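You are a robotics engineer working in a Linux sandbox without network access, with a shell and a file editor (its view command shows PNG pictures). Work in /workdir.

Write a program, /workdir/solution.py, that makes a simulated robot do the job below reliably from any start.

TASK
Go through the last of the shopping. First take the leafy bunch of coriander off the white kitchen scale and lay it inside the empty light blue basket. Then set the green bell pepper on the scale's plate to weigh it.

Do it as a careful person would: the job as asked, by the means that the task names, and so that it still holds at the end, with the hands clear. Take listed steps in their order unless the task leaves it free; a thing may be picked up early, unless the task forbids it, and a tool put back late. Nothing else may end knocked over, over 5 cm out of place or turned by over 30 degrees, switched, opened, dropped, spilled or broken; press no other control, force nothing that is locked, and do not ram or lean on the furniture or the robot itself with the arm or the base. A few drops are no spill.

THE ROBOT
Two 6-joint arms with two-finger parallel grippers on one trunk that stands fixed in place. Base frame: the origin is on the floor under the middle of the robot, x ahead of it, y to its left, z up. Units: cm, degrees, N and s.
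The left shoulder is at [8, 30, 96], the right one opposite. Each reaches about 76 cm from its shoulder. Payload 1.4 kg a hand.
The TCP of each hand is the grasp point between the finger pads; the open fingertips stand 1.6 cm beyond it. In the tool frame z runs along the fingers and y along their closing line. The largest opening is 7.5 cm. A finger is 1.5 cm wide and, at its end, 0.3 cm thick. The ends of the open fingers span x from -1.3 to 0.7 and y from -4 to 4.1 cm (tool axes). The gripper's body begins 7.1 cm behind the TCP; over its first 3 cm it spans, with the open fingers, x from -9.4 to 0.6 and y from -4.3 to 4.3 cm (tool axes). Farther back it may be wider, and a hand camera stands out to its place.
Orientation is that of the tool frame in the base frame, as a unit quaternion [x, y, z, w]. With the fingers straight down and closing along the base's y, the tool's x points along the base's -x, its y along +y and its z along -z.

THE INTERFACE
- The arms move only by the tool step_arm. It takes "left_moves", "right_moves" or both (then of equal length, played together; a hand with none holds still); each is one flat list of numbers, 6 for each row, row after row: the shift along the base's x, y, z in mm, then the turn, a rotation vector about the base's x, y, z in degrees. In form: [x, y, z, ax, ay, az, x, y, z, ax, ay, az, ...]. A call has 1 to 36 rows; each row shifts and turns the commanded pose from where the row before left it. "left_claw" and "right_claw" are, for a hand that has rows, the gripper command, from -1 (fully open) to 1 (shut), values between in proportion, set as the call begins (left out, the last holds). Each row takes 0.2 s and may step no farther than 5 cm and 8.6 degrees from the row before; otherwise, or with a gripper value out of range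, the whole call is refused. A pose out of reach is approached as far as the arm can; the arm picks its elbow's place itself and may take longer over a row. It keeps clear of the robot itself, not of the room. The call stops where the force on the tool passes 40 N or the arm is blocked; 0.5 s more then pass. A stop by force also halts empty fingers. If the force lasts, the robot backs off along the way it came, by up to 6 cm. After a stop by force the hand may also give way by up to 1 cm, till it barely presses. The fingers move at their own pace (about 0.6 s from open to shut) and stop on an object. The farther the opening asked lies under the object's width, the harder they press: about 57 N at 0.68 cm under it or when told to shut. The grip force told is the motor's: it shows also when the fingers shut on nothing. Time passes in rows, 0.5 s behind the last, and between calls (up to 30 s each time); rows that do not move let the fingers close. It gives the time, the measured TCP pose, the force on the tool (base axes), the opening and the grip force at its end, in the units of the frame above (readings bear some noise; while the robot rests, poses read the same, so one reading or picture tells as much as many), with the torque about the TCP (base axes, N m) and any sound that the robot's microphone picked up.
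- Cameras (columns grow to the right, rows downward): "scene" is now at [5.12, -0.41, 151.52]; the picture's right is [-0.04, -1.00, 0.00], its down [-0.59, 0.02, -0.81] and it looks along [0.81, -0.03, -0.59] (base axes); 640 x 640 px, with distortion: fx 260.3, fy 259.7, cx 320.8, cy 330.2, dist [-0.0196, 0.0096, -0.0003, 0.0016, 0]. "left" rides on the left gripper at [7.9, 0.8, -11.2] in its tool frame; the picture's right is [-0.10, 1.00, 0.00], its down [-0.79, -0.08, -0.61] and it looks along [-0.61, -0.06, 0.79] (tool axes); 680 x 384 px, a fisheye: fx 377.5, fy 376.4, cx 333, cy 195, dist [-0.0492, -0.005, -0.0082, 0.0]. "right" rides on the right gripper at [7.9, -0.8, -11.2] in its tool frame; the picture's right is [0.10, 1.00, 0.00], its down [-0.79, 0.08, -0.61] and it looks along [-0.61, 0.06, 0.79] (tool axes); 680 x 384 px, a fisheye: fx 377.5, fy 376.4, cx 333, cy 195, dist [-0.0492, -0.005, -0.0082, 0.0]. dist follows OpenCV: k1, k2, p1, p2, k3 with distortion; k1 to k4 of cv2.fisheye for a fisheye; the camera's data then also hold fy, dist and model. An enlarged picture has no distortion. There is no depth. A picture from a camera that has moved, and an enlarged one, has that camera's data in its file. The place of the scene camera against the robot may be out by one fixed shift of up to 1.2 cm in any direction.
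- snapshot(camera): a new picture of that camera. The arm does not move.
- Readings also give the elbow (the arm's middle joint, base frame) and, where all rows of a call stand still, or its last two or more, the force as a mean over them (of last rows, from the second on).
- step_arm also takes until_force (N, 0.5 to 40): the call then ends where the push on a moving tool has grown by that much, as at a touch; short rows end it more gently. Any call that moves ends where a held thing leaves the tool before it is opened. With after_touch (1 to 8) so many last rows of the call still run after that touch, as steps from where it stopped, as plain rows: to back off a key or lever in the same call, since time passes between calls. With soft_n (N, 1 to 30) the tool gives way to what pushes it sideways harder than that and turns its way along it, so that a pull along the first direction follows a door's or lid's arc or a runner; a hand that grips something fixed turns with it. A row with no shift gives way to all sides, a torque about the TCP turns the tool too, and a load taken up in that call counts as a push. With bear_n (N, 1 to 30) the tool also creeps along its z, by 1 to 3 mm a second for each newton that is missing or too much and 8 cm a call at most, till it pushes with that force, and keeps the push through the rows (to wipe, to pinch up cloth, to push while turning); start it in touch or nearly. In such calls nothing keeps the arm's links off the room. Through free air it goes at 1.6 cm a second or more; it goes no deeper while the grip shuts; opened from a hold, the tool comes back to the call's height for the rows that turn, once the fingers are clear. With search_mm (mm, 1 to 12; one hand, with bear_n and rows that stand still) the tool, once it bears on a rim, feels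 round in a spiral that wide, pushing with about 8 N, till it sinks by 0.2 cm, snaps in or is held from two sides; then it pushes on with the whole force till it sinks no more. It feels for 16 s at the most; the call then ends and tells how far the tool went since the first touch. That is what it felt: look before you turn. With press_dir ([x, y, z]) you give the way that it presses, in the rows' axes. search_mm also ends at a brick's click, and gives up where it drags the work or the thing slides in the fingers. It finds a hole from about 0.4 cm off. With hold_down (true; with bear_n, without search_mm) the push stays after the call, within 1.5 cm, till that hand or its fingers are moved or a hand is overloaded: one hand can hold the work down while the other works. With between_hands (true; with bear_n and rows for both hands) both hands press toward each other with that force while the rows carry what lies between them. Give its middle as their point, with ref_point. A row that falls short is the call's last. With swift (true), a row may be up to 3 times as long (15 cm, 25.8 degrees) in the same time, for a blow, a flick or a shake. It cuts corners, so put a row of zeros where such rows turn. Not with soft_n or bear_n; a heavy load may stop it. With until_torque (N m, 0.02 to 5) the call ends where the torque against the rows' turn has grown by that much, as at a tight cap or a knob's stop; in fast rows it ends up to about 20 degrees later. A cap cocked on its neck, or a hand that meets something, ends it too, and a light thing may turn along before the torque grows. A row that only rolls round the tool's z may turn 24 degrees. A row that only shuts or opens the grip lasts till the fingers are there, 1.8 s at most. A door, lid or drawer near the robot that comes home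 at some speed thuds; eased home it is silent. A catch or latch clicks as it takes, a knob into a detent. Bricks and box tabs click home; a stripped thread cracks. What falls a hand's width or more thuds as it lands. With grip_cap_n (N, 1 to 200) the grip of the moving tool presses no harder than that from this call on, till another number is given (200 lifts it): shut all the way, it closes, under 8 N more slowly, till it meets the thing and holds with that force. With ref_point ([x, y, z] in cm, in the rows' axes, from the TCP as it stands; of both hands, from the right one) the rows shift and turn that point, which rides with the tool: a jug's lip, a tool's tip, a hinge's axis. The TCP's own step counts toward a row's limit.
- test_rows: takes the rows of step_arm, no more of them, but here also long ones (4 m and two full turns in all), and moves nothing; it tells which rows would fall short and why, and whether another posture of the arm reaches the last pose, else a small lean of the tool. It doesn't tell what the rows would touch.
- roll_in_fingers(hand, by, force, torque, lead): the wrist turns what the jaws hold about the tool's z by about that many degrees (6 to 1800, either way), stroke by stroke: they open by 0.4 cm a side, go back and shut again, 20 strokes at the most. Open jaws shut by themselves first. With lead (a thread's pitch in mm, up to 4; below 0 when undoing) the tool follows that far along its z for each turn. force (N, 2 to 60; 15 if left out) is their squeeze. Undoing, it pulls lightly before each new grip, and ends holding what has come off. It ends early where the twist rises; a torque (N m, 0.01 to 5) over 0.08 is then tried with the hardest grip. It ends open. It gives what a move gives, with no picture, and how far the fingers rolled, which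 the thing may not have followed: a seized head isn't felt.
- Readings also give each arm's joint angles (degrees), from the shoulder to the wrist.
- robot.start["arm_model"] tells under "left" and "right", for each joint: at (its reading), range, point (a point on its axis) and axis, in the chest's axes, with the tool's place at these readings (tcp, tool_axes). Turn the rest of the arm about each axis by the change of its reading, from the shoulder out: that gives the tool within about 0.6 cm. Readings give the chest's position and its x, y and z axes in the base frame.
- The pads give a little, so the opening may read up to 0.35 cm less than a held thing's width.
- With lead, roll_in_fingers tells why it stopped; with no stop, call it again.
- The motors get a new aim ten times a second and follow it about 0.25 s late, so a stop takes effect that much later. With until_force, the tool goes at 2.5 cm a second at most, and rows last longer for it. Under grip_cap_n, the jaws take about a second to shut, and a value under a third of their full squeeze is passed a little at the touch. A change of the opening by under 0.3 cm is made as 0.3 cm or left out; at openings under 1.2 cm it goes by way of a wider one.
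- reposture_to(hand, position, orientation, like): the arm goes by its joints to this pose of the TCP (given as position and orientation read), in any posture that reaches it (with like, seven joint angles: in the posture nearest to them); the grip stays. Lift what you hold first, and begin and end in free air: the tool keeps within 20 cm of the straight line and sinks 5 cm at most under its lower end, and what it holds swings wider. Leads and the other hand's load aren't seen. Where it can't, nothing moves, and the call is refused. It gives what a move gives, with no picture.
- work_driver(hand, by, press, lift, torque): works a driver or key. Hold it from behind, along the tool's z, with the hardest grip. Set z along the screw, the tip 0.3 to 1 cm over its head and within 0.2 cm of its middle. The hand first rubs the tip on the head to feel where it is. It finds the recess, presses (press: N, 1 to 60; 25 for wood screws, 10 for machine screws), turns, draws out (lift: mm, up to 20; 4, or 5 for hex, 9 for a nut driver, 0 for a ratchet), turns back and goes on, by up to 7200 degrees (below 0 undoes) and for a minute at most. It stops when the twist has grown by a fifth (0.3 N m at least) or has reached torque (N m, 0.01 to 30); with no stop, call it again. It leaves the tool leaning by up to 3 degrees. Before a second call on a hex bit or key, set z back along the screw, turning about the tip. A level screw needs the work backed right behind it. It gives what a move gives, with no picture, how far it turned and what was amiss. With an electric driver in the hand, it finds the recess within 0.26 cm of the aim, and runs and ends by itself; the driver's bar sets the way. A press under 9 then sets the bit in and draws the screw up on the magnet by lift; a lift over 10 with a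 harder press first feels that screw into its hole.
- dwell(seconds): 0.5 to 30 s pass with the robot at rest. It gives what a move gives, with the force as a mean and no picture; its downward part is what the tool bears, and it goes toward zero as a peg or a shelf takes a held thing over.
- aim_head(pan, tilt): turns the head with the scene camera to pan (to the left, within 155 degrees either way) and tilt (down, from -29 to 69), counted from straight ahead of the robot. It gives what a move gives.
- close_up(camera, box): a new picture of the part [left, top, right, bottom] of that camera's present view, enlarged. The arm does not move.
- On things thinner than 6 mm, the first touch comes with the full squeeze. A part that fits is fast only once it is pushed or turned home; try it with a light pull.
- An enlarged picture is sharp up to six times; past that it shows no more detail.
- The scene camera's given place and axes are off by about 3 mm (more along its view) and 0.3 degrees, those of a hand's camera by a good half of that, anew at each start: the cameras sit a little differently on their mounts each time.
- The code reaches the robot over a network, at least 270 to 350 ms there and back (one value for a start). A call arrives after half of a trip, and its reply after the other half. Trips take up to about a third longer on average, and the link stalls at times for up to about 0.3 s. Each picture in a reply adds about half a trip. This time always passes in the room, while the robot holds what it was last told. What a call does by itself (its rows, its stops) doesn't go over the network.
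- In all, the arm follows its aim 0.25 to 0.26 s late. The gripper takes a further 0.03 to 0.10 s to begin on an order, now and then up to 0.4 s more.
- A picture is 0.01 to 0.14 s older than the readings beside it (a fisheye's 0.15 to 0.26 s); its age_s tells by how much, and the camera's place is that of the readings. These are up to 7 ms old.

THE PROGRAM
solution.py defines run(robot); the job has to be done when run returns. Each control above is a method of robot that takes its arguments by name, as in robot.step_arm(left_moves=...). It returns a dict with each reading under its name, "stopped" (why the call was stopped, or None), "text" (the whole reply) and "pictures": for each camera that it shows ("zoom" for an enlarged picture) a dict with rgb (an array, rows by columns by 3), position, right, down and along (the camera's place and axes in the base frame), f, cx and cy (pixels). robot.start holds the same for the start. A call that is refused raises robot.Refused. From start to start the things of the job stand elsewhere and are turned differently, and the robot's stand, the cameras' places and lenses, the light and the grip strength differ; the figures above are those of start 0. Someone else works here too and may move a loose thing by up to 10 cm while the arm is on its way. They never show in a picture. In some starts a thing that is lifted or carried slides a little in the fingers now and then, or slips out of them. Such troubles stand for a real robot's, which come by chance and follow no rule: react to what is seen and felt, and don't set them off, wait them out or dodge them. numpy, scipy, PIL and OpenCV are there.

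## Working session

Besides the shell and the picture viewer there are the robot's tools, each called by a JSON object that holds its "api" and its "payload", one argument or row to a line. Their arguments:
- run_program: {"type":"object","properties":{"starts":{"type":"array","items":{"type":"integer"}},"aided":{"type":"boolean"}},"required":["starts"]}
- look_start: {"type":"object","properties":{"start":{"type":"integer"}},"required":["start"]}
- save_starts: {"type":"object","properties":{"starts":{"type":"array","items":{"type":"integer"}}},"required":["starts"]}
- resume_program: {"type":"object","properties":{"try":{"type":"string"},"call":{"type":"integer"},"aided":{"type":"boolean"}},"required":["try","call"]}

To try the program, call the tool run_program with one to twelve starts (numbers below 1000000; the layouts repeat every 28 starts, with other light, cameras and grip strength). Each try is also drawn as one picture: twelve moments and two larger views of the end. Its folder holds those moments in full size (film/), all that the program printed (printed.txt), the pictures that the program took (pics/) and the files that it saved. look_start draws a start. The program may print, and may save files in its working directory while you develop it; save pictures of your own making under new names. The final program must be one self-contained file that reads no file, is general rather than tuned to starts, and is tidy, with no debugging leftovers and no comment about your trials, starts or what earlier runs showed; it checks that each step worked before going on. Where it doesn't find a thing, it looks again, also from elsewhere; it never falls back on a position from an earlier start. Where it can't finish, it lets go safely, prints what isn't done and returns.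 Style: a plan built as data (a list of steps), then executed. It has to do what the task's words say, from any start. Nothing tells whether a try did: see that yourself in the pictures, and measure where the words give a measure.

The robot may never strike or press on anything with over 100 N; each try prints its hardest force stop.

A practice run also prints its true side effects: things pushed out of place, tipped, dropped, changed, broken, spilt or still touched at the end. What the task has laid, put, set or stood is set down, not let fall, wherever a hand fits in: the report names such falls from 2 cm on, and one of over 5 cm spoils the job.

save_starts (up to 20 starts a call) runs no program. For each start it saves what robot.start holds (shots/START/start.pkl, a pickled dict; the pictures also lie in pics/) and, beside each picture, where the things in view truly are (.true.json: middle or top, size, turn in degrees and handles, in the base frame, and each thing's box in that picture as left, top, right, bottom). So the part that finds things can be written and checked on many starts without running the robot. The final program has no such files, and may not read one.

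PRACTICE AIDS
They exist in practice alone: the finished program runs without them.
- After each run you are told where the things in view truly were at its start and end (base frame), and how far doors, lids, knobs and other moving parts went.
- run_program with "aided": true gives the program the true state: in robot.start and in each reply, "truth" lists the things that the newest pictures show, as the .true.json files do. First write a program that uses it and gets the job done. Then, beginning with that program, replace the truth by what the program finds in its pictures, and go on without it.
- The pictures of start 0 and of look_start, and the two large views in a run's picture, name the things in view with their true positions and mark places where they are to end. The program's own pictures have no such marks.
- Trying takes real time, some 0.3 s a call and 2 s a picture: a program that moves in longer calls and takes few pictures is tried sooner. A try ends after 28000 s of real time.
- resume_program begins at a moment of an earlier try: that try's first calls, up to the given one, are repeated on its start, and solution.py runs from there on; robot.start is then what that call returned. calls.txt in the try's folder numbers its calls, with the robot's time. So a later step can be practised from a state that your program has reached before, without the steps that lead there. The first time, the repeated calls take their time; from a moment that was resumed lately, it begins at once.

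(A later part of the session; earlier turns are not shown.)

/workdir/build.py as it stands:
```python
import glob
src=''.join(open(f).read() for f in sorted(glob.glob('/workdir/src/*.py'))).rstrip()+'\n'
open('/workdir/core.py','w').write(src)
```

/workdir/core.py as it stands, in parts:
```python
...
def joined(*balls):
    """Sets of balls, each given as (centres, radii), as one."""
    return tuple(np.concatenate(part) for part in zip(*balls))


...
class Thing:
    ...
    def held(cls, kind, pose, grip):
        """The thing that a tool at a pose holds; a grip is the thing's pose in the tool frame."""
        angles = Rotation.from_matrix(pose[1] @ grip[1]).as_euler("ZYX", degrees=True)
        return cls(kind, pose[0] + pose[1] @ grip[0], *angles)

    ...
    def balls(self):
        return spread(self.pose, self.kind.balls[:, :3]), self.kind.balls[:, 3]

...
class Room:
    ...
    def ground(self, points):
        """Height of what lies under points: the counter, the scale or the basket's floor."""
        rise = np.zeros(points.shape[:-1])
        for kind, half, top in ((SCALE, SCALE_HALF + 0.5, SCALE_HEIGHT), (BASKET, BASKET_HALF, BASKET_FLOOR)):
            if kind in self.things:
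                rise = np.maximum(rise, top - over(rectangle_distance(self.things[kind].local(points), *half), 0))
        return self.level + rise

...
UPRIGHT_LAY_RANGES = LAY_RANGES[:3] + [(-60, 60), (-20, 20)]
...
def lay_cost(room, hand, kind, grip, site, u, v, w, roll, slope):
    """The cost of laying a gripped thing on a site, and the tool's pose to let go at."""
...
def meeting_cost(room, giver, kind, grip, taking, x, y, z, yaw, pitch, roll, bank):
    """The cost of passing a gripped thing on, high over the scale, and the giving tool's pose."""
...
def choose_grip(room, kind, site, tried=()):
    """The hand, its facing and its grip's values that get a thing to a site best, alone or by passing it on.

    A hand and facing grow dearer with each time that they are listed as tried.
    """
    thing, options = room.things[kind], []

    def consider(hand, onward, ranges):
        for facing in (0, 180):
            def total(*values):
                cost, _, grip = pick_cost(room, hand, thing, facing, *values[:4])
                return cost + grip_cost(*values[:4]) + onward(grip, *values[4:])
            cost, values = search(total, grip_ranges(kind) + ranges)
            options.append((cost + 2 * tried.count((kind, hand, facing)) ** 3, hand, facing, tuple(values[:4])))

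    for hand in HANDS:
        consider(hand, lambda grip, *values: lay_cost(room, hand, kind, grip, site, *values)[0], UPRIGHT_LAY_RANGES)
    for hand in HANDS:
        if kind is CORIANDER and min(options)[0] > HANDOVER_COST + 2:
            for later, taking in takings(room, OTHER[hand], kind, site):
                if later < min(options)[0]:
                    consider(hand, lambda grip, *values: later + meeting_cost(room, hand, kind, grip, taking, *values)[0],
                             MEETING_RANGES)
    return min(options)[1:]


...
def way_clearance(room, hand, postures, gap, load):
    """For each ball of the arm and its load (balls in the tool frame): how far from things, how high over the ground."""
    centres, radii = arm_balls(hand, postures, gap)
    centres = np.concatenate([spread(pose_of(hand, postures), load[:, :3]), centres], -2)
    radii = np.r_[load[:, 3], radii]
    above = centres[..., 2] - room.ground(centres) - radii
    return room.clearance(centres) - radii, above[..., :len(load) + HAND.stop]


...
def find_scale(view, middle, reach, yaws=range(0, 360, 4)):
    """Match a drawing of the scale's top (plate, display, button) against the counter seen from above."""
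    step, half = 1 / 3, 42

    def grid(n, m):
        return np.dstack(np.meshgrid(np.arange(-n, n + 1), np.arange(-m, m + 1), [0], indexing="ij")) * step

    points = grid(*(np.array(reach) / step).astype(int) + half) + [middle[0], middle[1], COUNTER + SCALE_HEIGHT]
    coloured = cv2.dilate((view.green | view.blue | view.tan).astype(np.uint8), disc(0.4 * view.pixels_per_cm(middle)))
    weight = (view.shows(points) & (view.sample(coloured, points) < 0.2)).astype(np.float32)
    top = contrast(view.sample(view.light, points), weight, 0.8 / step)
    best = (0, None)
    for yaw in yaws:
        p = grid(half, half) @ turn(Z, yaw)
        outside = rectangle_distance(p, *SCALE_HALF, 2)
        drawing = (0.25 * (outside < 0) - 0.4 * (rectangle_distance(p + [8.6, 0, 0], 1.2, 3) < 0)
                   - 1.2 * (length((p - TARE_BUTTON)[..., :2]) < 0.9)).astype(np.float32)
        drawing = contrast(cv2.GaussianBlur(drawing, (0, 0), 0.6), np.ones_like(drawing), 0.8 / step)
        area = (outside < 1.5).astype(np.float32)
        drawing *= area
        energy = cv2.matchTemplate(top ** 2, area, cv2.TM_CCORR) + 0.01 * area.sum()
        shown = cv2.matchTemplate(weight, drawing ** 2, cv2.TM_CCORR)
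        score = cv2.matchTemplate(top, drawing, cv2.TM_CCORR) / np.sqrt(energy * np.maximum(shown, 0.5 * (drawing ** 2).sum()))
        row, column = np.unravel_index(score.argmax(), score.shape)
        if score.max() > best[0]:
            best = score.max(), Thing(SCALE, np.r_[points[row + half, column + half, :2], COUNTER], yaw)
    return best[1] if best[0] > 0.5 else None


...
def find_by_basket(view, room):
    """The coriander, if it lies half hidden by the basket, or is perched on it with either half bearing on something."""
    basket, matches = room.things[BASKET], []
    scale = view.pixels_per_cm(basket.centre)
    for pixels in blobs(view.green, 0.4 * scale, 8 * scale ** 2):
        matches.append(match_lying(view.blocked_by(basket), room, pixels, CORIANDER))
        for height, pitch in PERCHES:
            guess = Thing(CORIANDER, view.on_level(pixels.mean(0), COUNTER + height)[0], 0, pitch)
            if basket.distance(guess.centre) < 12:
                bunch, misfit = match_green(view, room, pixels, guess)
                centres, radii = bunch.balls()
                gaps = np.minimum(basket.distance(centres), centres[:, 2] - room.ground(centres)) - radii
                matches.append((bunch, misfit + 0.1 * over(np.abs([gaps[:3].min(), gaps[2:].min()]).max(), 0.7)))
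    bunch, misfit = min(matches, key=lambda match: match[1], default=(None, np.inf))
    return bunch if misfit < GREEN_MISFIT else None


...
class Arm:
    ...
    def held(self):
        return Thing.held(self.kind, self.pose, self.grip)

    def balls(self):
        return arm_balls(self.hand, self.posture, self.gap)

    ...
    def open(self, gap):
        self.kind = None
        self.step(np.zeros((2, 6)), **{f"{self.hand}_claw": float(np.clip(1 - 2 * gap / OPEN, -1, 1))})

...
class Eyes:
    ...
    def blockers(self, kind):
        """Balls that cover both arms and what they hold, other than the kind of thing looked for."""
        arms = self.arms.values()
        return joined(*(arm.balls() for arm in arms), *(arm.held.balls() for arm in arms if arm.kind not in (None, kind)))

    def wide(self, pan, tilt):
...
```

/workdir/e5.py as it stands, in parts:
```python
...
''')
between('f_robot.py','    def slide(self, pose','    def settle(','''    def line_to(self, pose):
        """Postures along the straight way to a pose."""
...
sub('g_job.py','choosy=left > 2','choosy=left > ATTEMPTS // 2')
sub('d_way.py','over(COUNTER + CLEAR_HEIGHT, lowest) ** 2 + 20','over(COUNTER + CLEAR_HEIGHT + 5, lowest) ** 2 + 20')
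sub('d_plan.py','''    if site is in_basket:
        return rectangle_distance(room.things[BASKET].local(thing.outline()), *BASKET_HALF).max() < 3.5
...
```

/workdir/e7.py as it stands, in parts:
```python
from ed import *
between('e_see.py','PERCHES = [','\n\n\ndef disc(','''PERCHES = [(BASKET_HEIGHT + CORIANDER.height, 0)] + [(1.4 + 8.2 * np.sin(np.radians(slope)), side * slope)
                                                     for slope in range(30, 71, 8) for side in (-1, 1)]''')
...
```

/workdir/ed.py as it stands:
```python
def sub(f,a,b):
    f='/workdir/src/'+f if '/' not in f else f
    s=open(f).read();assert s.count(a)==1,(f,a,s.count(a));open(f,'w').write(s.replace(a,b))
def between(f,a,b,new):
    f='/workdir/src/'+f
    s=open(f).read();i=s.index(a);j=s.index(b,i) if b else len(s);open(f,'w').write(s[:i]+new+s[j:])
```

```bash
cd /workdir && export OMP_NUM_THREADS=1 OPENBLAS_NUM_THREADS=1 && python3 - <<'E'
from ed import *
import glob
for f in sorted(glob.glob('src/*.py')):
    s=open(f).read().rstrip()+'\n\n\n';open(f,'w').write(s)
sub('d_plan.py','''                    consider(hand, lambda grip, *values: later + meeting_cost(room, hand, kind, grip, taking, *values)[0],
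''','''                    consider(hand, lambda grip, *v: later + meeting_cost(room, hand, kind, grip, taking, *v)[0],
''')
sub('d_plan.py','''consider(hand, lambda grip, *values: lay_cost(room, hand, kind, grip, site, *values)[0], UPRIGHT_LAY_RANGES)''','''consider(hand, lambda grip, *v: lay_cost(room, hand, kind, grip, site, *v)[0], UPRIGHT_LAY_RANGES)''')
sub('d_way.py','''"""For each ball of the arm and its load (balls in the tool frame): how far from things, how high over the ground."""''','''"""For each ball of the arm and of its load (in the tool frame): how far from things, how high over the ground."""''')
sub('e_see.py','''        shown = cv2.matchTemplate(weight, drawing ** 2, cv2.TM_CCORR)
        score = cv2.matchTemplate(top, drawing, cv2.TM_CCORR) / np.sqrt(energy * np.maximum(shown, 0.5 * (drawing ** 2).sum()))
''','''        shown = np.maximum(cv2.matchTemplate(weight, drawing ** 2, cv2.TM_CCORR), 0.5 * (drawing ** 2).sum())
        score = cv2.matchTemplate(top, drawing, cv2.TM_CCORR) / np.sqrt(energy * shown)
''')
sub('e_see.py','''"""The coriander, if it lies half hidden by the basket, or is perched on it with either half bearing on something."""''','''"""The coriander, if it lies half hidden by the basket, or is perched on it with both halves borne up."""''')
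sub('f_robot.py','''        arms = self.arms.values()
        return joined(*(arm.balls() for arm in arms), *(arm.held.balls() for arm in arms if arm.kind not in (None, kind)))
''','''        loads = [arm.held for arm in self.arms.values() if arm.kind not in (None, kind)]
        return joined(*(part.balls() for part in [*self.arms.values(), *loads]))
''')
E
python3 build.py && awk 'length>120' core.py; python3 -c "import core" && cp core.py solution.py && cp core.py old/solution_026.py
```

```text
(no output)
```

{"api": "run_program", "payload": {
  "starts": [5041,5154,5267,5380,5493,5606,5719,5832,5945,6058,6171,6284]
}}

```text
start 5041: the program ran to its end; ended at 253 s after 113 calls; force stops 0; side effects: none; picture: runs/026_start5041/film.png
truly, at the start (base frame, cm): coriander bunch middle [60.0, 2.0, 89.5], turned -90.0 degrees; green pepper middle [76.6, 17.4, 88.6], turned -87.0 degrees; kitchen scale pan top [59.8, -0.5, 87.8], turned -90.0 degrees; right basket handle middle [59.3, -29.1, 98.6], turned to -0.0 degrees (shut 0.0, open 100.0); blue basket middle [59.3, -39.5, 92.5], turned 90.0 degrees; kitchen scale tare button middle [49.4, -6.0, 87.9], slid to -0.0 (shut 0.0, open 0.2); top left unit drawer middle [63.8, 43.5, 73.5], slid to 0.0 (shut 0.0, open 47.5); kitchen scale middle [58.0, -0.5, 86.9], turned -90.0 degrees; left basket handle middle [59.3, -49.9, 98.6], turned to -0.0 degrees (shut 0.0, open 100.0); second left unit drawer middle [63.8, 43.5, 60.1], slid to 0.0 (shut 0.0, open 47.5)
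truly, at the end (base frame, cm): coriander bunch middle [61.5, -41.1, 88.1], turned 107.0 degrees; blue basket top [59.5, -39.7, 86.4], turned 90.0 degrees; green pepper middle [60.6, -1.8, 90.4], turned -86.0 degrees; kitchen scale pan top [59.8, -0.5, 87.8], turned -90.0 degrees; left basket handle middle [59.5, -50.1, 98.6], turned to -0.0 degrees (shut 0.0, open 100.0); blue basket middle [59.5, -39.7, 92.5], turned 90.0 degrees
truly, parts that move: right basket handle turns from 0 (shut) to 100 (open) degrees: -0 at the start, -0 to -0 on the way, -0 at the end; kitchen scale tare button slides from 0 (shut) to 2 (open) mm: -0 at the start, -0 to -0 on the way, -0 at the end; top left unit drawer slides from 0 (shut) to 475 (open) mm: 0 at the start, 0 to 0 on the way, 0 at the end; left basket handle turns from 0 (shut) to 100 (open) degrees: -0 at the start, -0 to -0 on the way, -0 at the end; second left unit drawer slides from 0 (shut) to 475 (open) mm: 0 at the start, 0 to 0 on the way, 0 at the end; ceramic hot plate heat dial turns from 210 (shut) to 0 (open) degrees: 210 at the start, 210 to 210 on the way, 210 at the end
Done: raise the hands out of the head camera's way.
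Done: lay the coriander in the basket.
Done: set the pepper on the scale's plate.

start 5154: the program ran to its end; ended at 303 s after 139 calls; force stops 0; side effects: none; picture: runs/026_start5154/film.png
truly, at the start (base frame, cm): coriander bunch middle [60.0, 20.6, 89.5], turned -90.0 degrees; green pepper middle [62.8, 44.7, 88.6], turned -54.0 degrees; kitchen scale pan top [59.8, 18.1, 87.8], turned -90.0 degrees; kitchen scale tare button middle [49.4, 12.6, 87.9], slid to -0.0 (shut 0.0, open 0.2); kitchen scale middle [58.0, 18.1, 86.9], turned -90.0 degrees; blue basket middle [60.7, -13.2, 92.5], turned 111.0 degrees; left basket handle middle [64.5, -22.9, 98.6], turned to -0.0 degrees (shut 0.0, open 100.0); top left unit drawer middle [63.8, 38.5, 73.5], slid to 0.0 (shut 0.0, open 47.5); right basket handle middle [56.9, -3.5, 98.6], turned to -0.0 degrees (shut 0.0, open 100.0); second left unit drawer middle [63.8, 38.5, 60.1], slid to 0.0 (shut 0.0, open 47.5); green bean middle [77.7, -44.7, 93.5], turned -107.0 degrees; measuring jug middle [58.0, 67.0, 93.2], turned 110.0 degrees; green bean middle [77.7, -46.7, 94.5], turned -103.0 degrees; green bean middle [78.2, -47.7, 93.3], turned -99.0 degrees; green bean middle [82.0, -42.4, 91.9], turned -132.0 degrees; left middle cupboard door middle [43.9, -11.7, 48.5], turned to 0.0 degrees (shut 0.0, open 108.0)
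truly, at the end (base frame, cm): coriander bunch middle [63.4, -13.0, 88.4], turned -49.0 degrees; green pepper middle [59.5, 17.4, 90.4], turned -64.0 degrees; kitchen scale pan top [59.8, 18.1, 87.8], turned -90.0 degrees; measuring jug middle [58.0, 67.0, 93.2], turned 110.0 degrees
truly, parts that move: kitchen scale tare button slides from 0 (shut) to 2 (open) mm: -0 at the start, -0 to -0 on the way, -0 at the end; left basket handle turns from 0 (shut) to 100 (open) degrees: -0 at the start, -0 to -0 on the way, -0 at the end; top left unit drawer slides from 0 (shut) to 475 (open) mm: 0 at the start, 0 to 0 on the way, 0 at the end; right basket handle turns from 0 (shut) to 100 (open) degrees: -0 at the start, -0 to -0 on the way, -0 at the end; second left unit drawer slides from 0 (shut) to 475 (open) mm: 0 at the start, 0 to 0 on the way, 0 at the end; left middle cupboard door turns from 0 (shut) to 108 (open) degrees: 0 at the start, 0 to 0 on the way, 0 at the end; freezer box lid turns from 0 (shut) to 105 (open) degrees: -0 at the start, -0 to -0 on the way, -0 at the end; ceramic hot plate heat dial turns from 210 (shut) to 0 (open) degrees: 210 at the start, 210 to 210 on the way, 210 at the end
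Done: raise the hands out of the head camera's way.
Done: lay the coriander in the basket.
Done: set the pepper on the scale's plate.

start 5267: the program ran to its end; ended at 228 s after 116 calls; force stops 0; side effects: none; picture: runs/026_start5267/film.png
truly, at the start (base frame, cm): coriander bunch middle [50.0, -10.4, 89.5], turned -90.0 degrees; green pepper middle [43.6, 12.8, 88.6], turned 135.0 degrees; kitchen scale pan top [49.8, -12.9, 87.8], turned -90.0 degrees; kitchen scale tare button middle [39.4, -18.4, 87.9], slid to -0.0 (shut 0.0, open 0.2); kitchen scale middle [48.0, -12.9, 86.9], turned -90.0 degrees; top left unit drawer middle [53.8, 38.5, 73.5], slid to 0.0 (shut 0.0, open 47.5); blue basket middle [45.0, -52.1, 92.5], turned -11.0 degrees; left basket handle middle [34.8, -50.2, 98.6], turned to -0.0 degrees (shut 0.0, open 100.0); right basket handle middle [55.2, -54.0, 98.6], turned to -0.0 degrees (shut 0.0, open 100.0); second left unit drawer middle [53.8, 38.5, 60.1], slid to 0.0 (shut 0.0, open 47.5); green bean middle [67.7, -46.7, 94.5], turned -103.0 degrees; green bean middle [73.2, -39.7, 93.3], turned -158.0 degrees; green bean middle [72.7, -41.4, 93.4], turned -138.0 degrees; green bean middle [72.3, -42.9, 93.7], turned -132.0 degrees; green bean middle [69.7, -50.2, 93.9], turned -37.0 degrees; green bean middle [73.1, -42.9, 93.9], turned -137.0 degrees
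truly, at the end (base frame, cm): coriander bunch middle [46.6, -55.4, 88.1], turned 165.0 degrees; green pepper middle [49.9, -13.0, 90.4], turned 114.0 degrees; kitchen scale pan top [49.8, -12.9, 87.8], turned -90.0 degrees; left basket handle middle [35.7, -50.6, 98.6], turned to -0.0 degrees (shut 0.0, open 100.0); blue basket middle [46.0, -52.4, 92.5], turned -10.0 degrees; measuring jug middle [48.0, 67.0, 93.2], turned 110.0 degrees; right basket handle middle [56.2, -54.2, 98.6], turned to -0.0 degrees (shut 0.0, open 100.0)
truly, parts that move: kitchen scale tare button slides from 0 (shut) to 2 (open) mm: -0 at the start, -0 to -0 on the way, -0 at the end; top left unit drawer slides from 0 (shut) to 475 (open) mm: 0 at the start, 0 to 0 on the way, 0 at the end; left basket handle turns from 0 (shut) to 100 (open) degrees: -0 at the start, -0 to -0 on the way, -0 at the end; right basket handle turns from 0 (shut) to 100 (open) degrees: -0 at the start, -0 to -0 on the way, -0 at the end; second left unit drawer slides from 0 (shut) to 475 (open) mm: 0 at the start, 0 to 0 on the way, 0 at the end
Done: raise the hands out of the head camera's way.
Done: lay the coriander in the basket.
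Done: set the pepper on the scale's plate.

start 5380: the program ran to its end; ended at 219 s after 113 calls; force stops 0; side effects: none; picture: runs/026_start5380/film.png
truly, at the start (base frame, cm): coriander bunch middle [55.0, -7.1, 89.5], turned -90.0 degrees; green pepper middle [58.4, 16.9, 88.6], turned 33.0 degrees; kitchen scale pan top [54.8, -9.6, 87.8], turned -90.0 degrees; kitchen scale tare button middle [44.4, -15.1, 87.9], slid to -0.0 (shut 0.0, open 0.2); blue basket middle [51.1, -41.8, 92.5], turned 68.0 degrees; top left unit drawer middle [58.8, 33.5, 73.5], slid to 0.0 (shut 0.0, open 47.5); right basket handle middle [55.0, -32.2, 98.6], turned to -0.0 degrees (shut 0.0, open 100.0); left basket handle middle [47.2, -51.4, 98.6], turned to -0.0 degrees (shut 0.0, open 100.0); kitchen scale middle [53.0, -9.6, 86.9], turned -90.0 degrees; measuring jug middle [53.0, 62.0, 93.2], turned 110.0 degrees; second left unit drawer middle [58.8, 33.5, 60.1], slid to 0.0 (shut 0.0, open 47.5); left middle cupboard door middle [38.9, -16.7, 48.5], turned to 0.0 degrees (shut 0.0, open 108.0); freezer box lid middle [76.7, 54.0, 92.7], turned to -0.0 degrees (shut 0.0, open 105.0); freezer box middle [77.0, 54.0, 88.1], turned -87.0 degrees
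truly, at the end (base frame, cm): coriander bunch middle [54.2, -42.6, 88.1], turned -114.0 degrees; green pepper middle [56.4, -10.0, 90.4], turned -25.0 degrees; kitchen scale pan top [54.8, -9.6, 87.8], turned -90.0 degrees; left basket handle middle [47.2, -51.4, 98.6], turned to -0.0 degrees (shut 0.0, open 100.0); blue basket middle [51.1, -41.8, 92.5], turned 68.0 degrees; right basket handle middle [55.0, -32.2, 98.6], turned to -0.0 degrees (shut 0.0, open 100.0)
truly, parts that move: kitchen scale tare button slides from 0 (shut) to 2 (open) mm: -0 at the start, -0 to -0 on the way, -0 at the end; top left unit drawer slides from 0 (shut) to 475 (open) mm: 0 at the start, 0 to 0 on the way, 0 at the end; right basket handle turns from 0 (shut) to 100 (open) degrees: -0 at the start, -0 to -0 on the way, -0 at the end; left basket handle turns from 0 (shut) to 100 (open) degrees: -0 at the start, -0 to -0 on the way, -0 at the end; second left unit drawer slides from 0 (shut) to 475 (open) mm: 0 at the start, 0 to 0 on the way, 0 at the end; left middle cupboard door turns from 0 (shut) to 108 (open) degrees: 0 at the start, 0 to 0 on the way, 0 at the end; freezer box lid turns from 0 (shut) to 105 (open) degrees: -0 at the start, -0 to -0 on the way, -0 at the end; ceramic hot plate heat dial turns from 210 (shut) to 0 (open) degrees: 210 at the start, 210 to 210 on the way, 210 at the end
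Done: raise the hands out of the head camera's way.
Done: lay the coriander in the basket.
Done: set the pepper on the scale's plate.

start 5493: the program ran to its end; ended at 235 s after 108 calls; force stops 0; side effects: none; picture: runs/026_start5493/film.png
truly, at the start (base frame, cm): coriander bunch middle [56.1, 0.5, 89.5], turned -90.0 degrees; green pepper middle [77.6, 16.8, 88.6], turned -157.0 degrees; kitchen scale pan top [55.9, -2.0, 87.8], turned -90.0 degrees; blue basket middle [55.6, -27.3, 92.5], turned -96.0 degrees; kitchen scale tare button middle [45.5, -7.5, 87.9], slid to -0.0 (shut 0.0, open 0.2); right basket handle middle [54.6, -37.6, 98.6], turned to -0.0 degrees (shut 0.0, open 100.0); top left unit drawer middle [63.8, 33.5, 73.5], slid to 0.0 (shut 0.0, open 47.5); left basket handle middle [56.6, -17.0, 98.6], turned to -0.0 degrees (shut 0.0, open 100.0); kitchen scale middle [54.1, -2.0, 86.9], turned -90.0 degrees; measuring jug middle [58.0, 62.0, 93.2], turned 110.0 degrees; second left unit drawer middle [63.8, 33.5, 60.1], slid to 0.0 (shut 0.0, open 47.5); left middle cupboard door middle [43.9, -16.7, 48.5], turned to 0.0 degrees (shut 0.0, open 108.0)
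truly, at the end (base frame, cm): coriander bunch middle [56.8, -26.8, 88.1], turned -107.0 degrees; blue basket top [55.6, -27.3, 86.4], turned -96.0 degrees; green pepper middle [56.5, -2.1, 90.4], turned 174.0 degrees; kitchen scale pan top [55.9, -2.0, 87.8], turned -90.0 degrees; right basket handle middle [54.6, -37.6, 98.6], turned to -0.0 degrees (shut 0.0, open 100.0)
truly, parts that move: kitchen scale tare button slides from 0 (shut) to 2 (open) mm: -0 at the start, -0 to -0 on the way, -0 at the end; right basket handle turns from 0 (shut) to 100 (open) degrees: -0 at the start, -0 to -0 on the way, -0 at the end; top left unit drawer slides from 0 (shut) to 475 (open) mm: 0 at the start, 0 to 0 on the way, 0 at the end; left basket handle turns from 0 (shut) to 100 (open) degrees: -0 at the start, -0 to -0 on the way, -0 at the end; second left unit drawer slides from 0 (shut) to 475 (open) mm: 0 at the start, 0 to 0 on the way, 0 at the end; left middle cupboard door turns from 0 (shut) to 108 (open) degrees: 0 at the start, 0 to 0 on the way, 0 at the end; ceramic hot plate heat dial turns from 210 (shut) to 0 (open) degrees: 210 at the start, 210 to 210 on the way, 210 at the end; freezer box lid turns from 0 (shut) to 105 (open) degrees: -0 at the start, -0 to -0 on the way, -0 at the end
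Done: raise the hands out of the head camera's way.
Done: lay the coriander in the basket.
Done: set the pepper on the scale's plate.

start 5606: the program ran to its end; ended at 310 s after 143 calls; force stops 0; side effects: none; picture: runs/026_start5606/film.png
truly, at the start (base frame, cm): coriander bunch middle [55.0, 9.4, 89.5], turned -90.0 degrees; blue basket top [48.8, -24.4, 86.4], turned -13.0 degrees; green pepper middle [53.2, 36.6, 88.6], turned 24.0 degrees; kitchen scale pan top [54.8, 6.9, 87.8], turned -90.0 degrees; blue basket middle [48.8, -24.4, 92.5], turned -13.0 degrees; left basket handle middle [38.7, -22.0, 98.6], turned to -0.0 degrees (shut 0.0, open 100.0); top left unit drawer middle [58.8, 38.5, 73.5], slid to 0.0 (shut 0.0, open 47.5); kitchen scale middle [53.0, 6.9, 86.9], turned -90.0 degrees; right basket handle middle [58.9, -26.8, 98.6], turned to -0.0 degrees (shut 0.0, open 100.0); kitchen scale tare button middle [44.4, 1.4, 87.9], slid to -0.0 (shut 0.0, open 0.2); second left unit drawer middle [58.8, 38.5, 60.1], slid to 0.0 (shut 0.0, open 47.5); green bean middle [72.7, -44.7, 93.5], turned -107.0 degrees; green bean middle [72.7, -46.7, 94.5], turned -103.0 degrees; green bean middle [73.2, -47.7, 93.3], turned -99.0 degrees; green bean middle [74.7, -50.2, 93.9], turned -37.0 degrees; measuring jug middle [53.0, 67.0, 93.2], turned 110.0 degrees
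truly, at the end (base frame, cm): coriander bunch middle [49.0, -25.0, 88.4], turned -14.0 degrees; blue basket top [48.8, -24.4, 86.4], turned -13.0 degrees; green pepper middle [55.8, 5.7, 90.4], turned -56.0 degrees; kitchen scale pan top [54.8, 6.9, 87.8], turned -90.0 degrees; left basket handle middle [38.7, -22.0, 98.6], turned to -0.0 degrees (shut 0.0, open 100.0); blue basket middle [48.8, -24.4, 92.5], turned -13.0 degrees
truly, parts that move: left basket handle turns from 0 (shut) to 100 (open) degrees: -0 at the start, -0 to -0 on the way, -0 at the end; top left unit drawer slides from 0 (shut) to 475 (open) mm: 0 at the start, 0 to 0 on the way, 0 at the end; right basket handle turns from 0 (shut) to 100 (open) degrees: -0 at the start, -0 to -0 on the way, -0 at the end; kitchen scale tare button slides from 0 (shut) to 2 (open) mm: -0 at the start, -0 to -0 on the way, -0 at the end; second left unit drawer slides from 0 (shut) to 475 (open) mm: 0 at the start, 0 to 0 on the way, 0 at the end; freezer box lid turns from 0 (shut) to 105 (open) degrees: -0 at the start, -0 to -0 on the way, -0 at the end; ceramic hot plate heat dial turns from 210 (shut) to 0 (open) degrees: 210 at the start, 210 to 210 on the way, 210 at the end; third left unit drawer slides from 0 (shut) to 475 (open) mm: 0 at the start, 0 to 0 on the way, 0 at the end
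Done: raise the hands out of the head camera's way.
Done: lay the coriander in the basket.
Done: set the pepper on the scale's plate.

start 5719: the program ran to its end; ended at 211 s after 108 calls; force stops 0; side effects: none; picture: runs/026_start5719/film.png
truly, at the start (base frame, cm): coriander bunch middle [44.1, 5.5, 89.5], turned -90.0 degrees; blue basket top [44.5, -28.6, 86.4], turned -172.0 degrees; green pepper middle [61.3, 18.8, 88.6], turned -18.0 degrees; kitchen scale pan top [43.9, 3.0, 87.8], turned -90.0 degrees; right basket handle middle [34.2, -30.0, 98.6], turned to -0.0 degrees (shut 0.0, open 100.0); blue basket middle [44.5, -28.6, 92.5], turned -172.0 degrees; kitchen scale middle [42.1, 3.0, 86.9], turned -90.0 degrees; kitchen scale tare button middle [33.5, -2.5, 87.9], slid to -0.0 (shut 0.0, open 0.2); left basket handle middle [54.8, -27.2, 98.6], turned to -0.0 degrees (shut 0.0, open 100.0); top left unit drawer middle [53.8, 38.5, 73.5], slid to 0.0 (shut 0.0, open 47.5); measuring jug middle [48.0, 67.0, 93.2], turned 110.0 degrees
truly, at the end (base frame, cm): coriander bunch middle [45.3, -28.4, 88.1], turned 169.0 degrees; blue basket top [44.7, -28.3, 86.4], turned -172.0 degrees; green pepper middle [44.4, 3.3, 90.4], turned -41.0 degrees; kitchen scale pan top [43.9, 3.0, 87.8], turned -90.0 degrees; right basket handle middle [34.4, -29.7, 98.6], turned to -0.0 degrees (shut 0.0, open 100.0); blue basket middle [44.7, -28.3, 92.5], turned -172.0 degrees
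truly, parts that move: right basket handle turns from 0 (shut) to 100 (open) degrees: -0 at the start, -0 to -0 on the way, -0 at the end; kitchen scale tare button slides from 0 (shut) to 2 (open) mm: -0 at the start, -0 to -0 on the way, -0 at the end; left basket handle turns from 0 (shut) to 100 (open) degrees: -0 at the start, -0 to -0 on the way, -0 at the end; top left unit drawer slides from 0 (shut) to 475 (open) mm: 0 at the start, 0 to 0 on the way, 0 at the end; second left unit drawer slides from 0 (shut) to 475 (open) mm: 0 at the start, 0 to 0 on the way, 0 at the end; freezer box lid turns from 0 (shut) to 105 (open) degrees: -0 at the start, -0 to -0 on the way, -0 at the end; ceramic hot plate heat dial turns from 210 (shut) to 0 (open) degrees: 210 at the start, 210 to 210 on the way, 210 at the end
Done: raise the hands out of the head camera's way.
Done: lay the coriander in the basket.
Done: set the pepper on the scale's plate.

start 5832: the program ran to its end; ended at 312 s after 143 calls; force stops 0; side effects: none; picture: runs/026_start5832/film.png
truly, at the start (base frame, cm): coriander bunch middle [55.0, 9.1, 89.5], turned -90.0 degrees; green pepper middle [66.6, 34.9, 88.6], turned 7.0 degrees; kitchen scale pan top [54.8, 6.6, 87.8], turned -90.0 degrees; blue basket middle [52.5, -29.1, 92.5], turned 83.0 degrees; left basket handle middle [51.3, -39.4, 98.6], turned to -0.0 degrees (shut 0.0, open 100.0); top left unit drawer middle [58.8, 38.5, 73.5], slid to 0.0 (shut 0.0, open 47.5); kitchen scale middle [53.0, 6.6, 86.9], turned -90.0 degrees; right basket handle middle [53.7, -18.8, 98.6], turned to -0.0 degrees (shut 0.0, open 100.0); kitchen scale tare button middle [44.4, 1.1, 87.9], slid to -0.0 (shut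 0.0, open 0.2); second left unit drawer middle [58.8, 38.5, 60.1], slid to 0.0 (shut 0.0, open 47.5); measuring jug middle [53.0, 67.0, 93.2], turned 110.0 degrees; mortar middle [53.7, -37.5, 53.9], turned -90.0 degrees; green bean middle [72.7, -44.7, 93.5], turned -107.0 degrees; left middle cupboard door middle [38.9, -11.7, 48.5], turned to 0.0 degrees (shut 0.0, open 108.0)
truly, at the end (base frame, cm): coriander bunch middle [53.4, -29.4, 88.4], turned -93.0 degrees; blue basket top [52.5, -29.1, 86.4], turned 83.0 degrees; green pepper middle [55.5, 5.8, 90.4], turned -39.0 degrees; kitchen scale pan top [54.8, 6.6, 87.8], turned -90.0 degrees; left basket handle middle [51.3, -39.4, 98.6], turned to -0.0 degrees (shut 0.0, open 100.0); blue basket middle [52.5, -29.1, 92.5], turned 83.0 degrees
truly, parts that move: left basket handle turns from 0 (shut) to 100 (open) degrees: -0 at the start, -0 to -0 on the way, -0 at the end; top left unit drawer slides from 0 (shut) to 475 (open) mm: 0 at the start, 0 to 0 on the way, 0 at the end; right basket handle turns from 0 (shut) to 100 (open) degrees: -0 at the start, -0 to -0 on the way, -0 at the end; kitchen scale tare button slides from 0 (shut) to 2 (open) mm: -0 at the start, -0 to -0 on the way, -0 at the end; second left unit drawer slides from 0 (shut) to 475 (open) mm: 0 at the start, 0 to 0 on the way, 0 at the end; left middle cupboard door turns from 0 (shut) to 108 (open) degrees: 0 at the start, 0 to 0 on the way, 0 at the end; freezer box lid turns from 0 (shut) to 105 (open) degrees: -0 at the start, -0 to -0 on the way, -0 at the end; ceramic hot plate heat dial turns from 210 (shut) to 0 (open) degrees: 210 at the start, 210 to 210 on the way, 210 at the end
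Done: raise the hands out of the head camera's way.
Done: lay the coriander in the basket.
Done: set the pepper on the scale's plate.

start 5945: the program ran to its end; ended at 293 s after 135 calls; force stops 0; side effects: none; picture: runs/026_start5945/film.png
truly, at the start (base frame, cm): coriander bunch middle [55.0, 19.0, 89.5], turned -90.0 degrees; blue basket top [57.1, -13.3, 86.4], turned -179.0 degrees; green pepper middle [65.7, 40.6, 88.6], turned 121.0 degrees; kitchen scale pan top [54.8, 16.5, 87.8], turned -90.0 degrees; kitchen scale middle [53.0, 16.5, 86.9], turned -90.0 degrees; kitchen scale tare button middle [44.4, 11.0, 87.9], slid to -0.0 (shut 0.0, open 0.2); right basket handle middle [46.7, -13.5, 98.6], turned to -0.0 degrees (shut 0.0, open 100.0); blue basket middle [57.1, -13.3, 92.5], turned -179.0 degrees; top left unit drawer middle [58.8, 38.5, 73.5], slid to 0.0 (shut 0.0, open 47.5); left basket handle middle [67.5, -13.1, 98.6], turned to -0.0 degrees (shut 0.0, open 100.0); second left unit drawer middle [58.8, 38.5, 60.1], slid to 0.0 (shut 0.0, open 47.5); green bean middle [72.7, -44.7, 93.5], turned -107.0 degrees; green bean middle [72.7, -46.7, 94.5], turned -103.0 degrees; green bean middle [73.2, -47.7, 93.3], turned -99.0 degrees; green bean middle [77.0, -42.4, 91.9], turned -132.0 degrees; measuring jug middle [53.0, 67.0, 93.2], turned 110.0 degrees
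truly, at the end (base frame, cm): coriander bunch middle [57.5, -10.5, 88.1], turned 3.0 degrees; blue basket top [57.3, -13.4, 86.4], turned -179.0 degrees; green pepper middle [55.4, 16.1, 90.4], turned 133.0 degrees; kitchen scale pan top [54.8, 16.5, 87.8], turned -90.0 degrees
truly, parts that move: kitchen scale tare button slides from 0 (shut) to 2 (open) mm: -0 at the start, -0 to -0 on the way, -0 at the end; right basket handle turns from 0 (shut) to 100 (open) degrees: -0 at the start, -0 to -0 on the way, -0 at the end; top left unit drawer slides from 0 (shut) to 475 (open) mm: 0 at the start, 0 to 0 on the way, 0 at the end; left basket handle turns from 0 (shut) to 100 (open) degrees: -0 at the start, -0 to -0 on the way, -0 at the end; second left unit drawer slides from 0 (shut) to 475 (open) mm: 0 at the start, 0 to 0 on the way, 0 at the end; freezer box lid turns from 0 (shut) to 105 (open) degrees: -0 at the start, -0 to -0 on the way, -0 at the end; ceramic hot plate heat dial turns from 210 (shut) to 0 (open) degrees: 210 at the start, 210 to 210 on the way, 210 at the end; third left unit drawer slides from 0 (shut) to 475 (open) mm: 0 at the start, 0 to 0 on the way, 0 at the end
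Done: raise the hands out of the head camera's way.
Done: lay the coriander in the basket.
Done: set the pepper on the scale's plate.

start 6058: the program ran to its end; ended at 236 s after 115 calls; force stops 0; side effects: none; picture: runs/026_start6058/film.png
truly, at the start (base frame, cm): coriander bunch middle [50.0, 29.3, 89.5], turned -90.0 degrees; blue basket top [49.5, -10.0, 86.4], turned 33.0 degrees; green pepper middle [71.0, 45.2, 88.6], turned 107.0 degrees; kitchen scale pan top [49.8, 26.8, 87.8], turned -90.0 degrees; kitchen scale tare button middle [39.4, 21.3, 87.9], slid to -0.0 (shut 0.0, open 0.2); left basket handle middle [40.8, -15.7, 98.6], turned to -0.0 degrees (shut 0.0, open 100.0); kitchen scale middle [48.0, 26.8, 86.9], turned -90.0 degrees; blue basket middle [49.5, -10.0, 92.5], turned 33.0 degrees; green bean middle [67.7, -41.7, 94.5], turned -103.0 degrees; top left unit drawer middle [53.8, 43.5, 73.5], slid to 0.0 (shut 0.0, open 47.5); green bean middle [72.0, -37.4, 91.9], turned -132.0 degrees; right basket handle middle [58.2, -4.3, 98.6], turned to -0.0 degrees (shut 0.0, open 100.0); green bean middle [69.7, -45.2, 93.9], turned -37.0 degrees; green bean middle [72.3, -37.9, 93.7], turned -132.0 degrees; green bean middle [72.7, -36.4, 93.4], turned -138.0 degrees; green bean middle [73.2, -34.7, 93.3], turned -158.0 degrees
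truly, at the end (base frame, cm): coriander bunch middle [51.9, -11.1, 88.2], turned -149.0 degrees; blue basket top [49.5, -9.6, 86.4], turned 34.0 degrees; green pepper middle [50.7, 27.9, 90.4], turned 28.0 degrees; kitchen scale pan top [49.8, 26.8, 87.8], turned -90.0 degrees; measuring jug middle [48.0, 72.0, 93.2], turned 110.0 degrees; kitchen scale tare button middle [39.4, 21.3, 87.9], slid to -0.0 (shut 0.0, open 0.2); left basket handle middle [40.9, -15.4, 98.6], turned to -0.0 degrees (shut 0.0, open 100.0); kitchen scale middle [48.0, 26.8, 86.9], turned -90.0 degrees
truly, parts that move: kitchen scale tare button slides from 0 (shut) to 2 (open) mm: -0 at the start, -0 to -0 on the way, -0 at the end; left basket handle turns from 0 (shut) to 100 (open) degrees: -0 at the start, -0 to -0 on the way, -0 at the end; top left unit drawer slides from 0 (shut) to 475 (open) mm: 0 at the start, 0 to 0 on the way, 0 at the end; right basket handle turns from 0 (shut) to 100 (open) degrees: -0 at the start, -0 to -0 on the way, -0 at the end; freezer box lid turns from 0 (shut) to 105 (open) degrees: -0 at the start, -0 to -0 on the way, -0 at the end; second left unit drawer slides from 0 (shut) to 475 (open) mm: 0 at the start, 0 to 0 on the way, 0 at the end; ceramic hot plate heat dial turns from 210 (shut) to 0 (open) degrees: 210 at the start, 210 to 210 on the way, 210 at the end
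Done: raise the hands out of the head camera's way.
Done: lay the coriander in the basket.
Done: set the pepper on the scale's plate.

start 6171: the program ran to its end; ended at 243 s after 116 calls; force stops 0; side effects: none; picture: runs/026_start6171/film.png
truly, at the start (base frame, cm): coriander bunch middle [53.3, 5.5, 89.5], turned -90.0 degrees; blue basket top [47.2, -34.0, 86.4], turned -87.0 degrees; green pepper middle [55.1, 21.6, 88.6], turned 140.0 degrees; kitchen scale pan top [53.1, 3.0, 87.8], turned -90.0 degrees; right basket handle middle [47.7, -44.4, 98.6], turned to -0.0 degrees (shut 0.0, open 100.0); blue basket middle [47.2, -34.0, 92.5], turned -87.0 degrees; left basket handle middle [46.7, -23.6, 98.6], turned to -0.0 degrees (shut 0.0, open 100.0); kitchen scale middle [51.3, 3.0, 86.9], turned -90.0 degrees; kitchen scale tare button middle [42.7, -2.5, 87.9], slid to -0.0 (shut 0.0, open 0.2); top left unit drawer middle [53.8, 38.5, 73.5], slid to 0.0 (shut 0.0, open 47.5); measuring jug middle [48.0, 67.0, 93.2], turned 110.0 degrees; green bean middle [67.7, -46.7, 94.5], turned -103.0 degrees; green bean middle [67.7, -44.7, 93.5], turned -107.0 degrees
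truly, at the end (base frame, cm): coriander bunch middle [48.6, -34.9, 88.1], turned 106.0 degrees; blue basket top [46.9, -34.2, 86.4], turned -89.0 degrees; green pepper middle [53.5, 3.8, 90.4], turned 70.0 degrees; kitchen scale pan top [53.1, 3.0, 87.8], turned -90.0 degrees; right basket handle middle [47.1, -44.6, 98.6], turned to -0.0 degrees (shut 0.0, open 100.0); measuring jug middle [48.0, 67.0, 93.2], turned 110.0 degrees; blue basket middle [46.9, -34.2, 92.5], turned -89.0 degrees; left basket handle middle [46.6, -23.8, 98.6], turned to -0.0 degrees (shut 0.0, open 100.0)
truly, parts that move: right basket handle turns from 0 (shut) to 100 (open) degrees: -0 at the start, -0 to -0 on the way, -0 at the end; left basket handle turns from 0 (shut) to 100 (open) degrees: -0 at the start, -0 to -0 on the way, -0 at the end; kitchen scale tare button slides from 0 (shut) to 2 (open) mm: -0 at the start, -0 to -0 on the way, -0 at the end; top left unit drawer slides from 0 (shut) to 475 (open) mm: 0 at the start, 0 to 0 on the way, 0 at the end; second left unit drawer slides from 0 (shut) to 475 (open) mm: 0 at the start, 0 to 0 on the way, 0 at the end; freezer box lid turns from 0 (shut) to 105 (open) degrees: -0 at the start, -0 to -0 on the way, -0 at the end; ceramic hot plate heat dial turns from 210 (shut) to 0 (open) degrees: 210 at the start, 210 to 210 on the way, 210 at the end; third left unit drawer slides from 0 (shut) to 475 (open) mm: 0 at the start, 0 to 0 on the way, 0 at the end
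Done: raise the hands out of the head camera's way.
Done: lay the coriander in the basket.
Done: set the pepper on the scale's plate.

start 6284: the program ran to its end; ended at 303 s after 139 calls; force stops 0; side effects: none; picture: runs/026_start6284/film.png
truly, at the start (base frame, cm): coriander bunch middle [60.0, 23.5, 89.5], turned -90.0 degrees; blue basket top [62.1, -10.9, 86.4], turned -19.0 degrees; green pepper middle [62.1, 52.5, 88.6], turned 11.0 degrees; kitchen scale pan top [59.8, 21.0, 87.8], turned -90.0 degrees; kitchen scale tare button middle [49.4, 15.5, 87.9], slid to -0.0 (shut 0.0, open 0.2); kitchen scale middle [58.0, 21.0, 86.9], turned -90.0 degrees; left basket handle middle [52.3, -7.5, 98.6], turned to -0.0 degrees (shut 0.0, open 100.0); blue basket middle [62.1, -10.9, 92.5], turned -19.0 degrees; top left unit drawer middle [63.8, 38.5, 73.5], slid to 0.0 (shut 0.0, open 47.5); right basket handle middle [71.9, -14.3, 98.6], turned to -0.0 degrees (shut 0.0, open 100.0); second left unit drawer middle [63.8, 38.5, 60.1], slid to 0.0 (shut 0.0, open 47.5); green bean middle [77.7, -44.7, 93.5], turned -107.0 degrees; measuring jug middle [58.0, 67.0, 93.2], turned 110.0 degrees; green bean middle [77.7, -46.7, 94.5], turned -103.0 degrees; green bean middle [78.2, -47.7, 93.3], turned -99.0 degrees; green bean middle [82.0, -42.4, 91.9], turned -132.0 degrees
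truly, at the end (base frame, cm): coriander bunch middle [65.0, -9.9, 88.1], turned -2.0 degrees; blue basket top [63.4, -11.4, 86.4], turned -20.0 degrees; green pepper middle [59.5, 20.1, 90.4], turned -21.0 degrees; kitchen scale pan top [59.8, 21.0, 87.8], turned -90.0 degrees; measuring jug middle [58.0, 67.0, 93.2], turned 110.0 degrees
truly, parts that move: kitchen scale tare button slides from 0 (shut) to 2 (open) mm: -0 at the start, -0 to -0 on the way, -0 at the end; left basket handle turns from 0 (shut) to 100 (open) degrees: -0 at the start, -0 to -0 on the way, -0 at the end; top left unit drawer slides from 0 (shut) to 475 (open) mm: 0 at the start, 0 to 0 on the way, 0 at the end; right basket handle turns from 0 (shut) to 100 (open) degrees: -0 at the start, -0 to -0 on the way, -0 at the end; second left unit drawer slides from 0 (shut) to 475 (open) mm: 0 at the start, 0 to 0 on the way, 0 at the end; left middle cupboard door turns from 0 (shut) to 108 (open) degrees: 0 at the start, 0 to 0 on the way, 0 at the end; freezer box lid turns from 0 (shut) to 105 (open) degrees: -0 at the start, -0 to -0 on the way, -0 at the end; ceramic hot plate heat dial turns from 210 (shut) to 0 (open) degrees: 210 at the start, 210 to 210 on the way, 210 at the end
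Done: raise the hands out of the head camera's way.
Done: lay the coriander in the basket.
Done: set the pepper on the scale's plate.
```

```bash
cd /workdir && ls runs/026_start6284 runs/026_start6284/film; python3 - <<'E'
import cv2,glob,numpy as np
ims=[]
for d in sorted(glob.glob('runs/026_*')):
    z=sorted(glob.glob(d+'/pics/*_scene.png'))[-1]
    im=cv2.imread(z)[170:430,130:600];im=cv2.resize(im,(600,332));cv2.putText(im,d[9:],(4,18),0,0.6,(255,0,255),2);ims.append(im)
cv2.imwrite('view/a.png',np.vstack([np.hstack(ims[i:i+3]) for i in range(0,12,3)]))
E
```

```text
runs/026_start6284:
calls.txt
film
film.png
pics
printed.txt
solution.py

runs/026_start6284/film:
00_0s.png
01_19s.png
02_54s.png
03_73s.png
04_105s.png
05_126s.png
06_153s.png
07_182s.png
08_206s.png
09_235s.png
10_277s.png
11_303s.png
```

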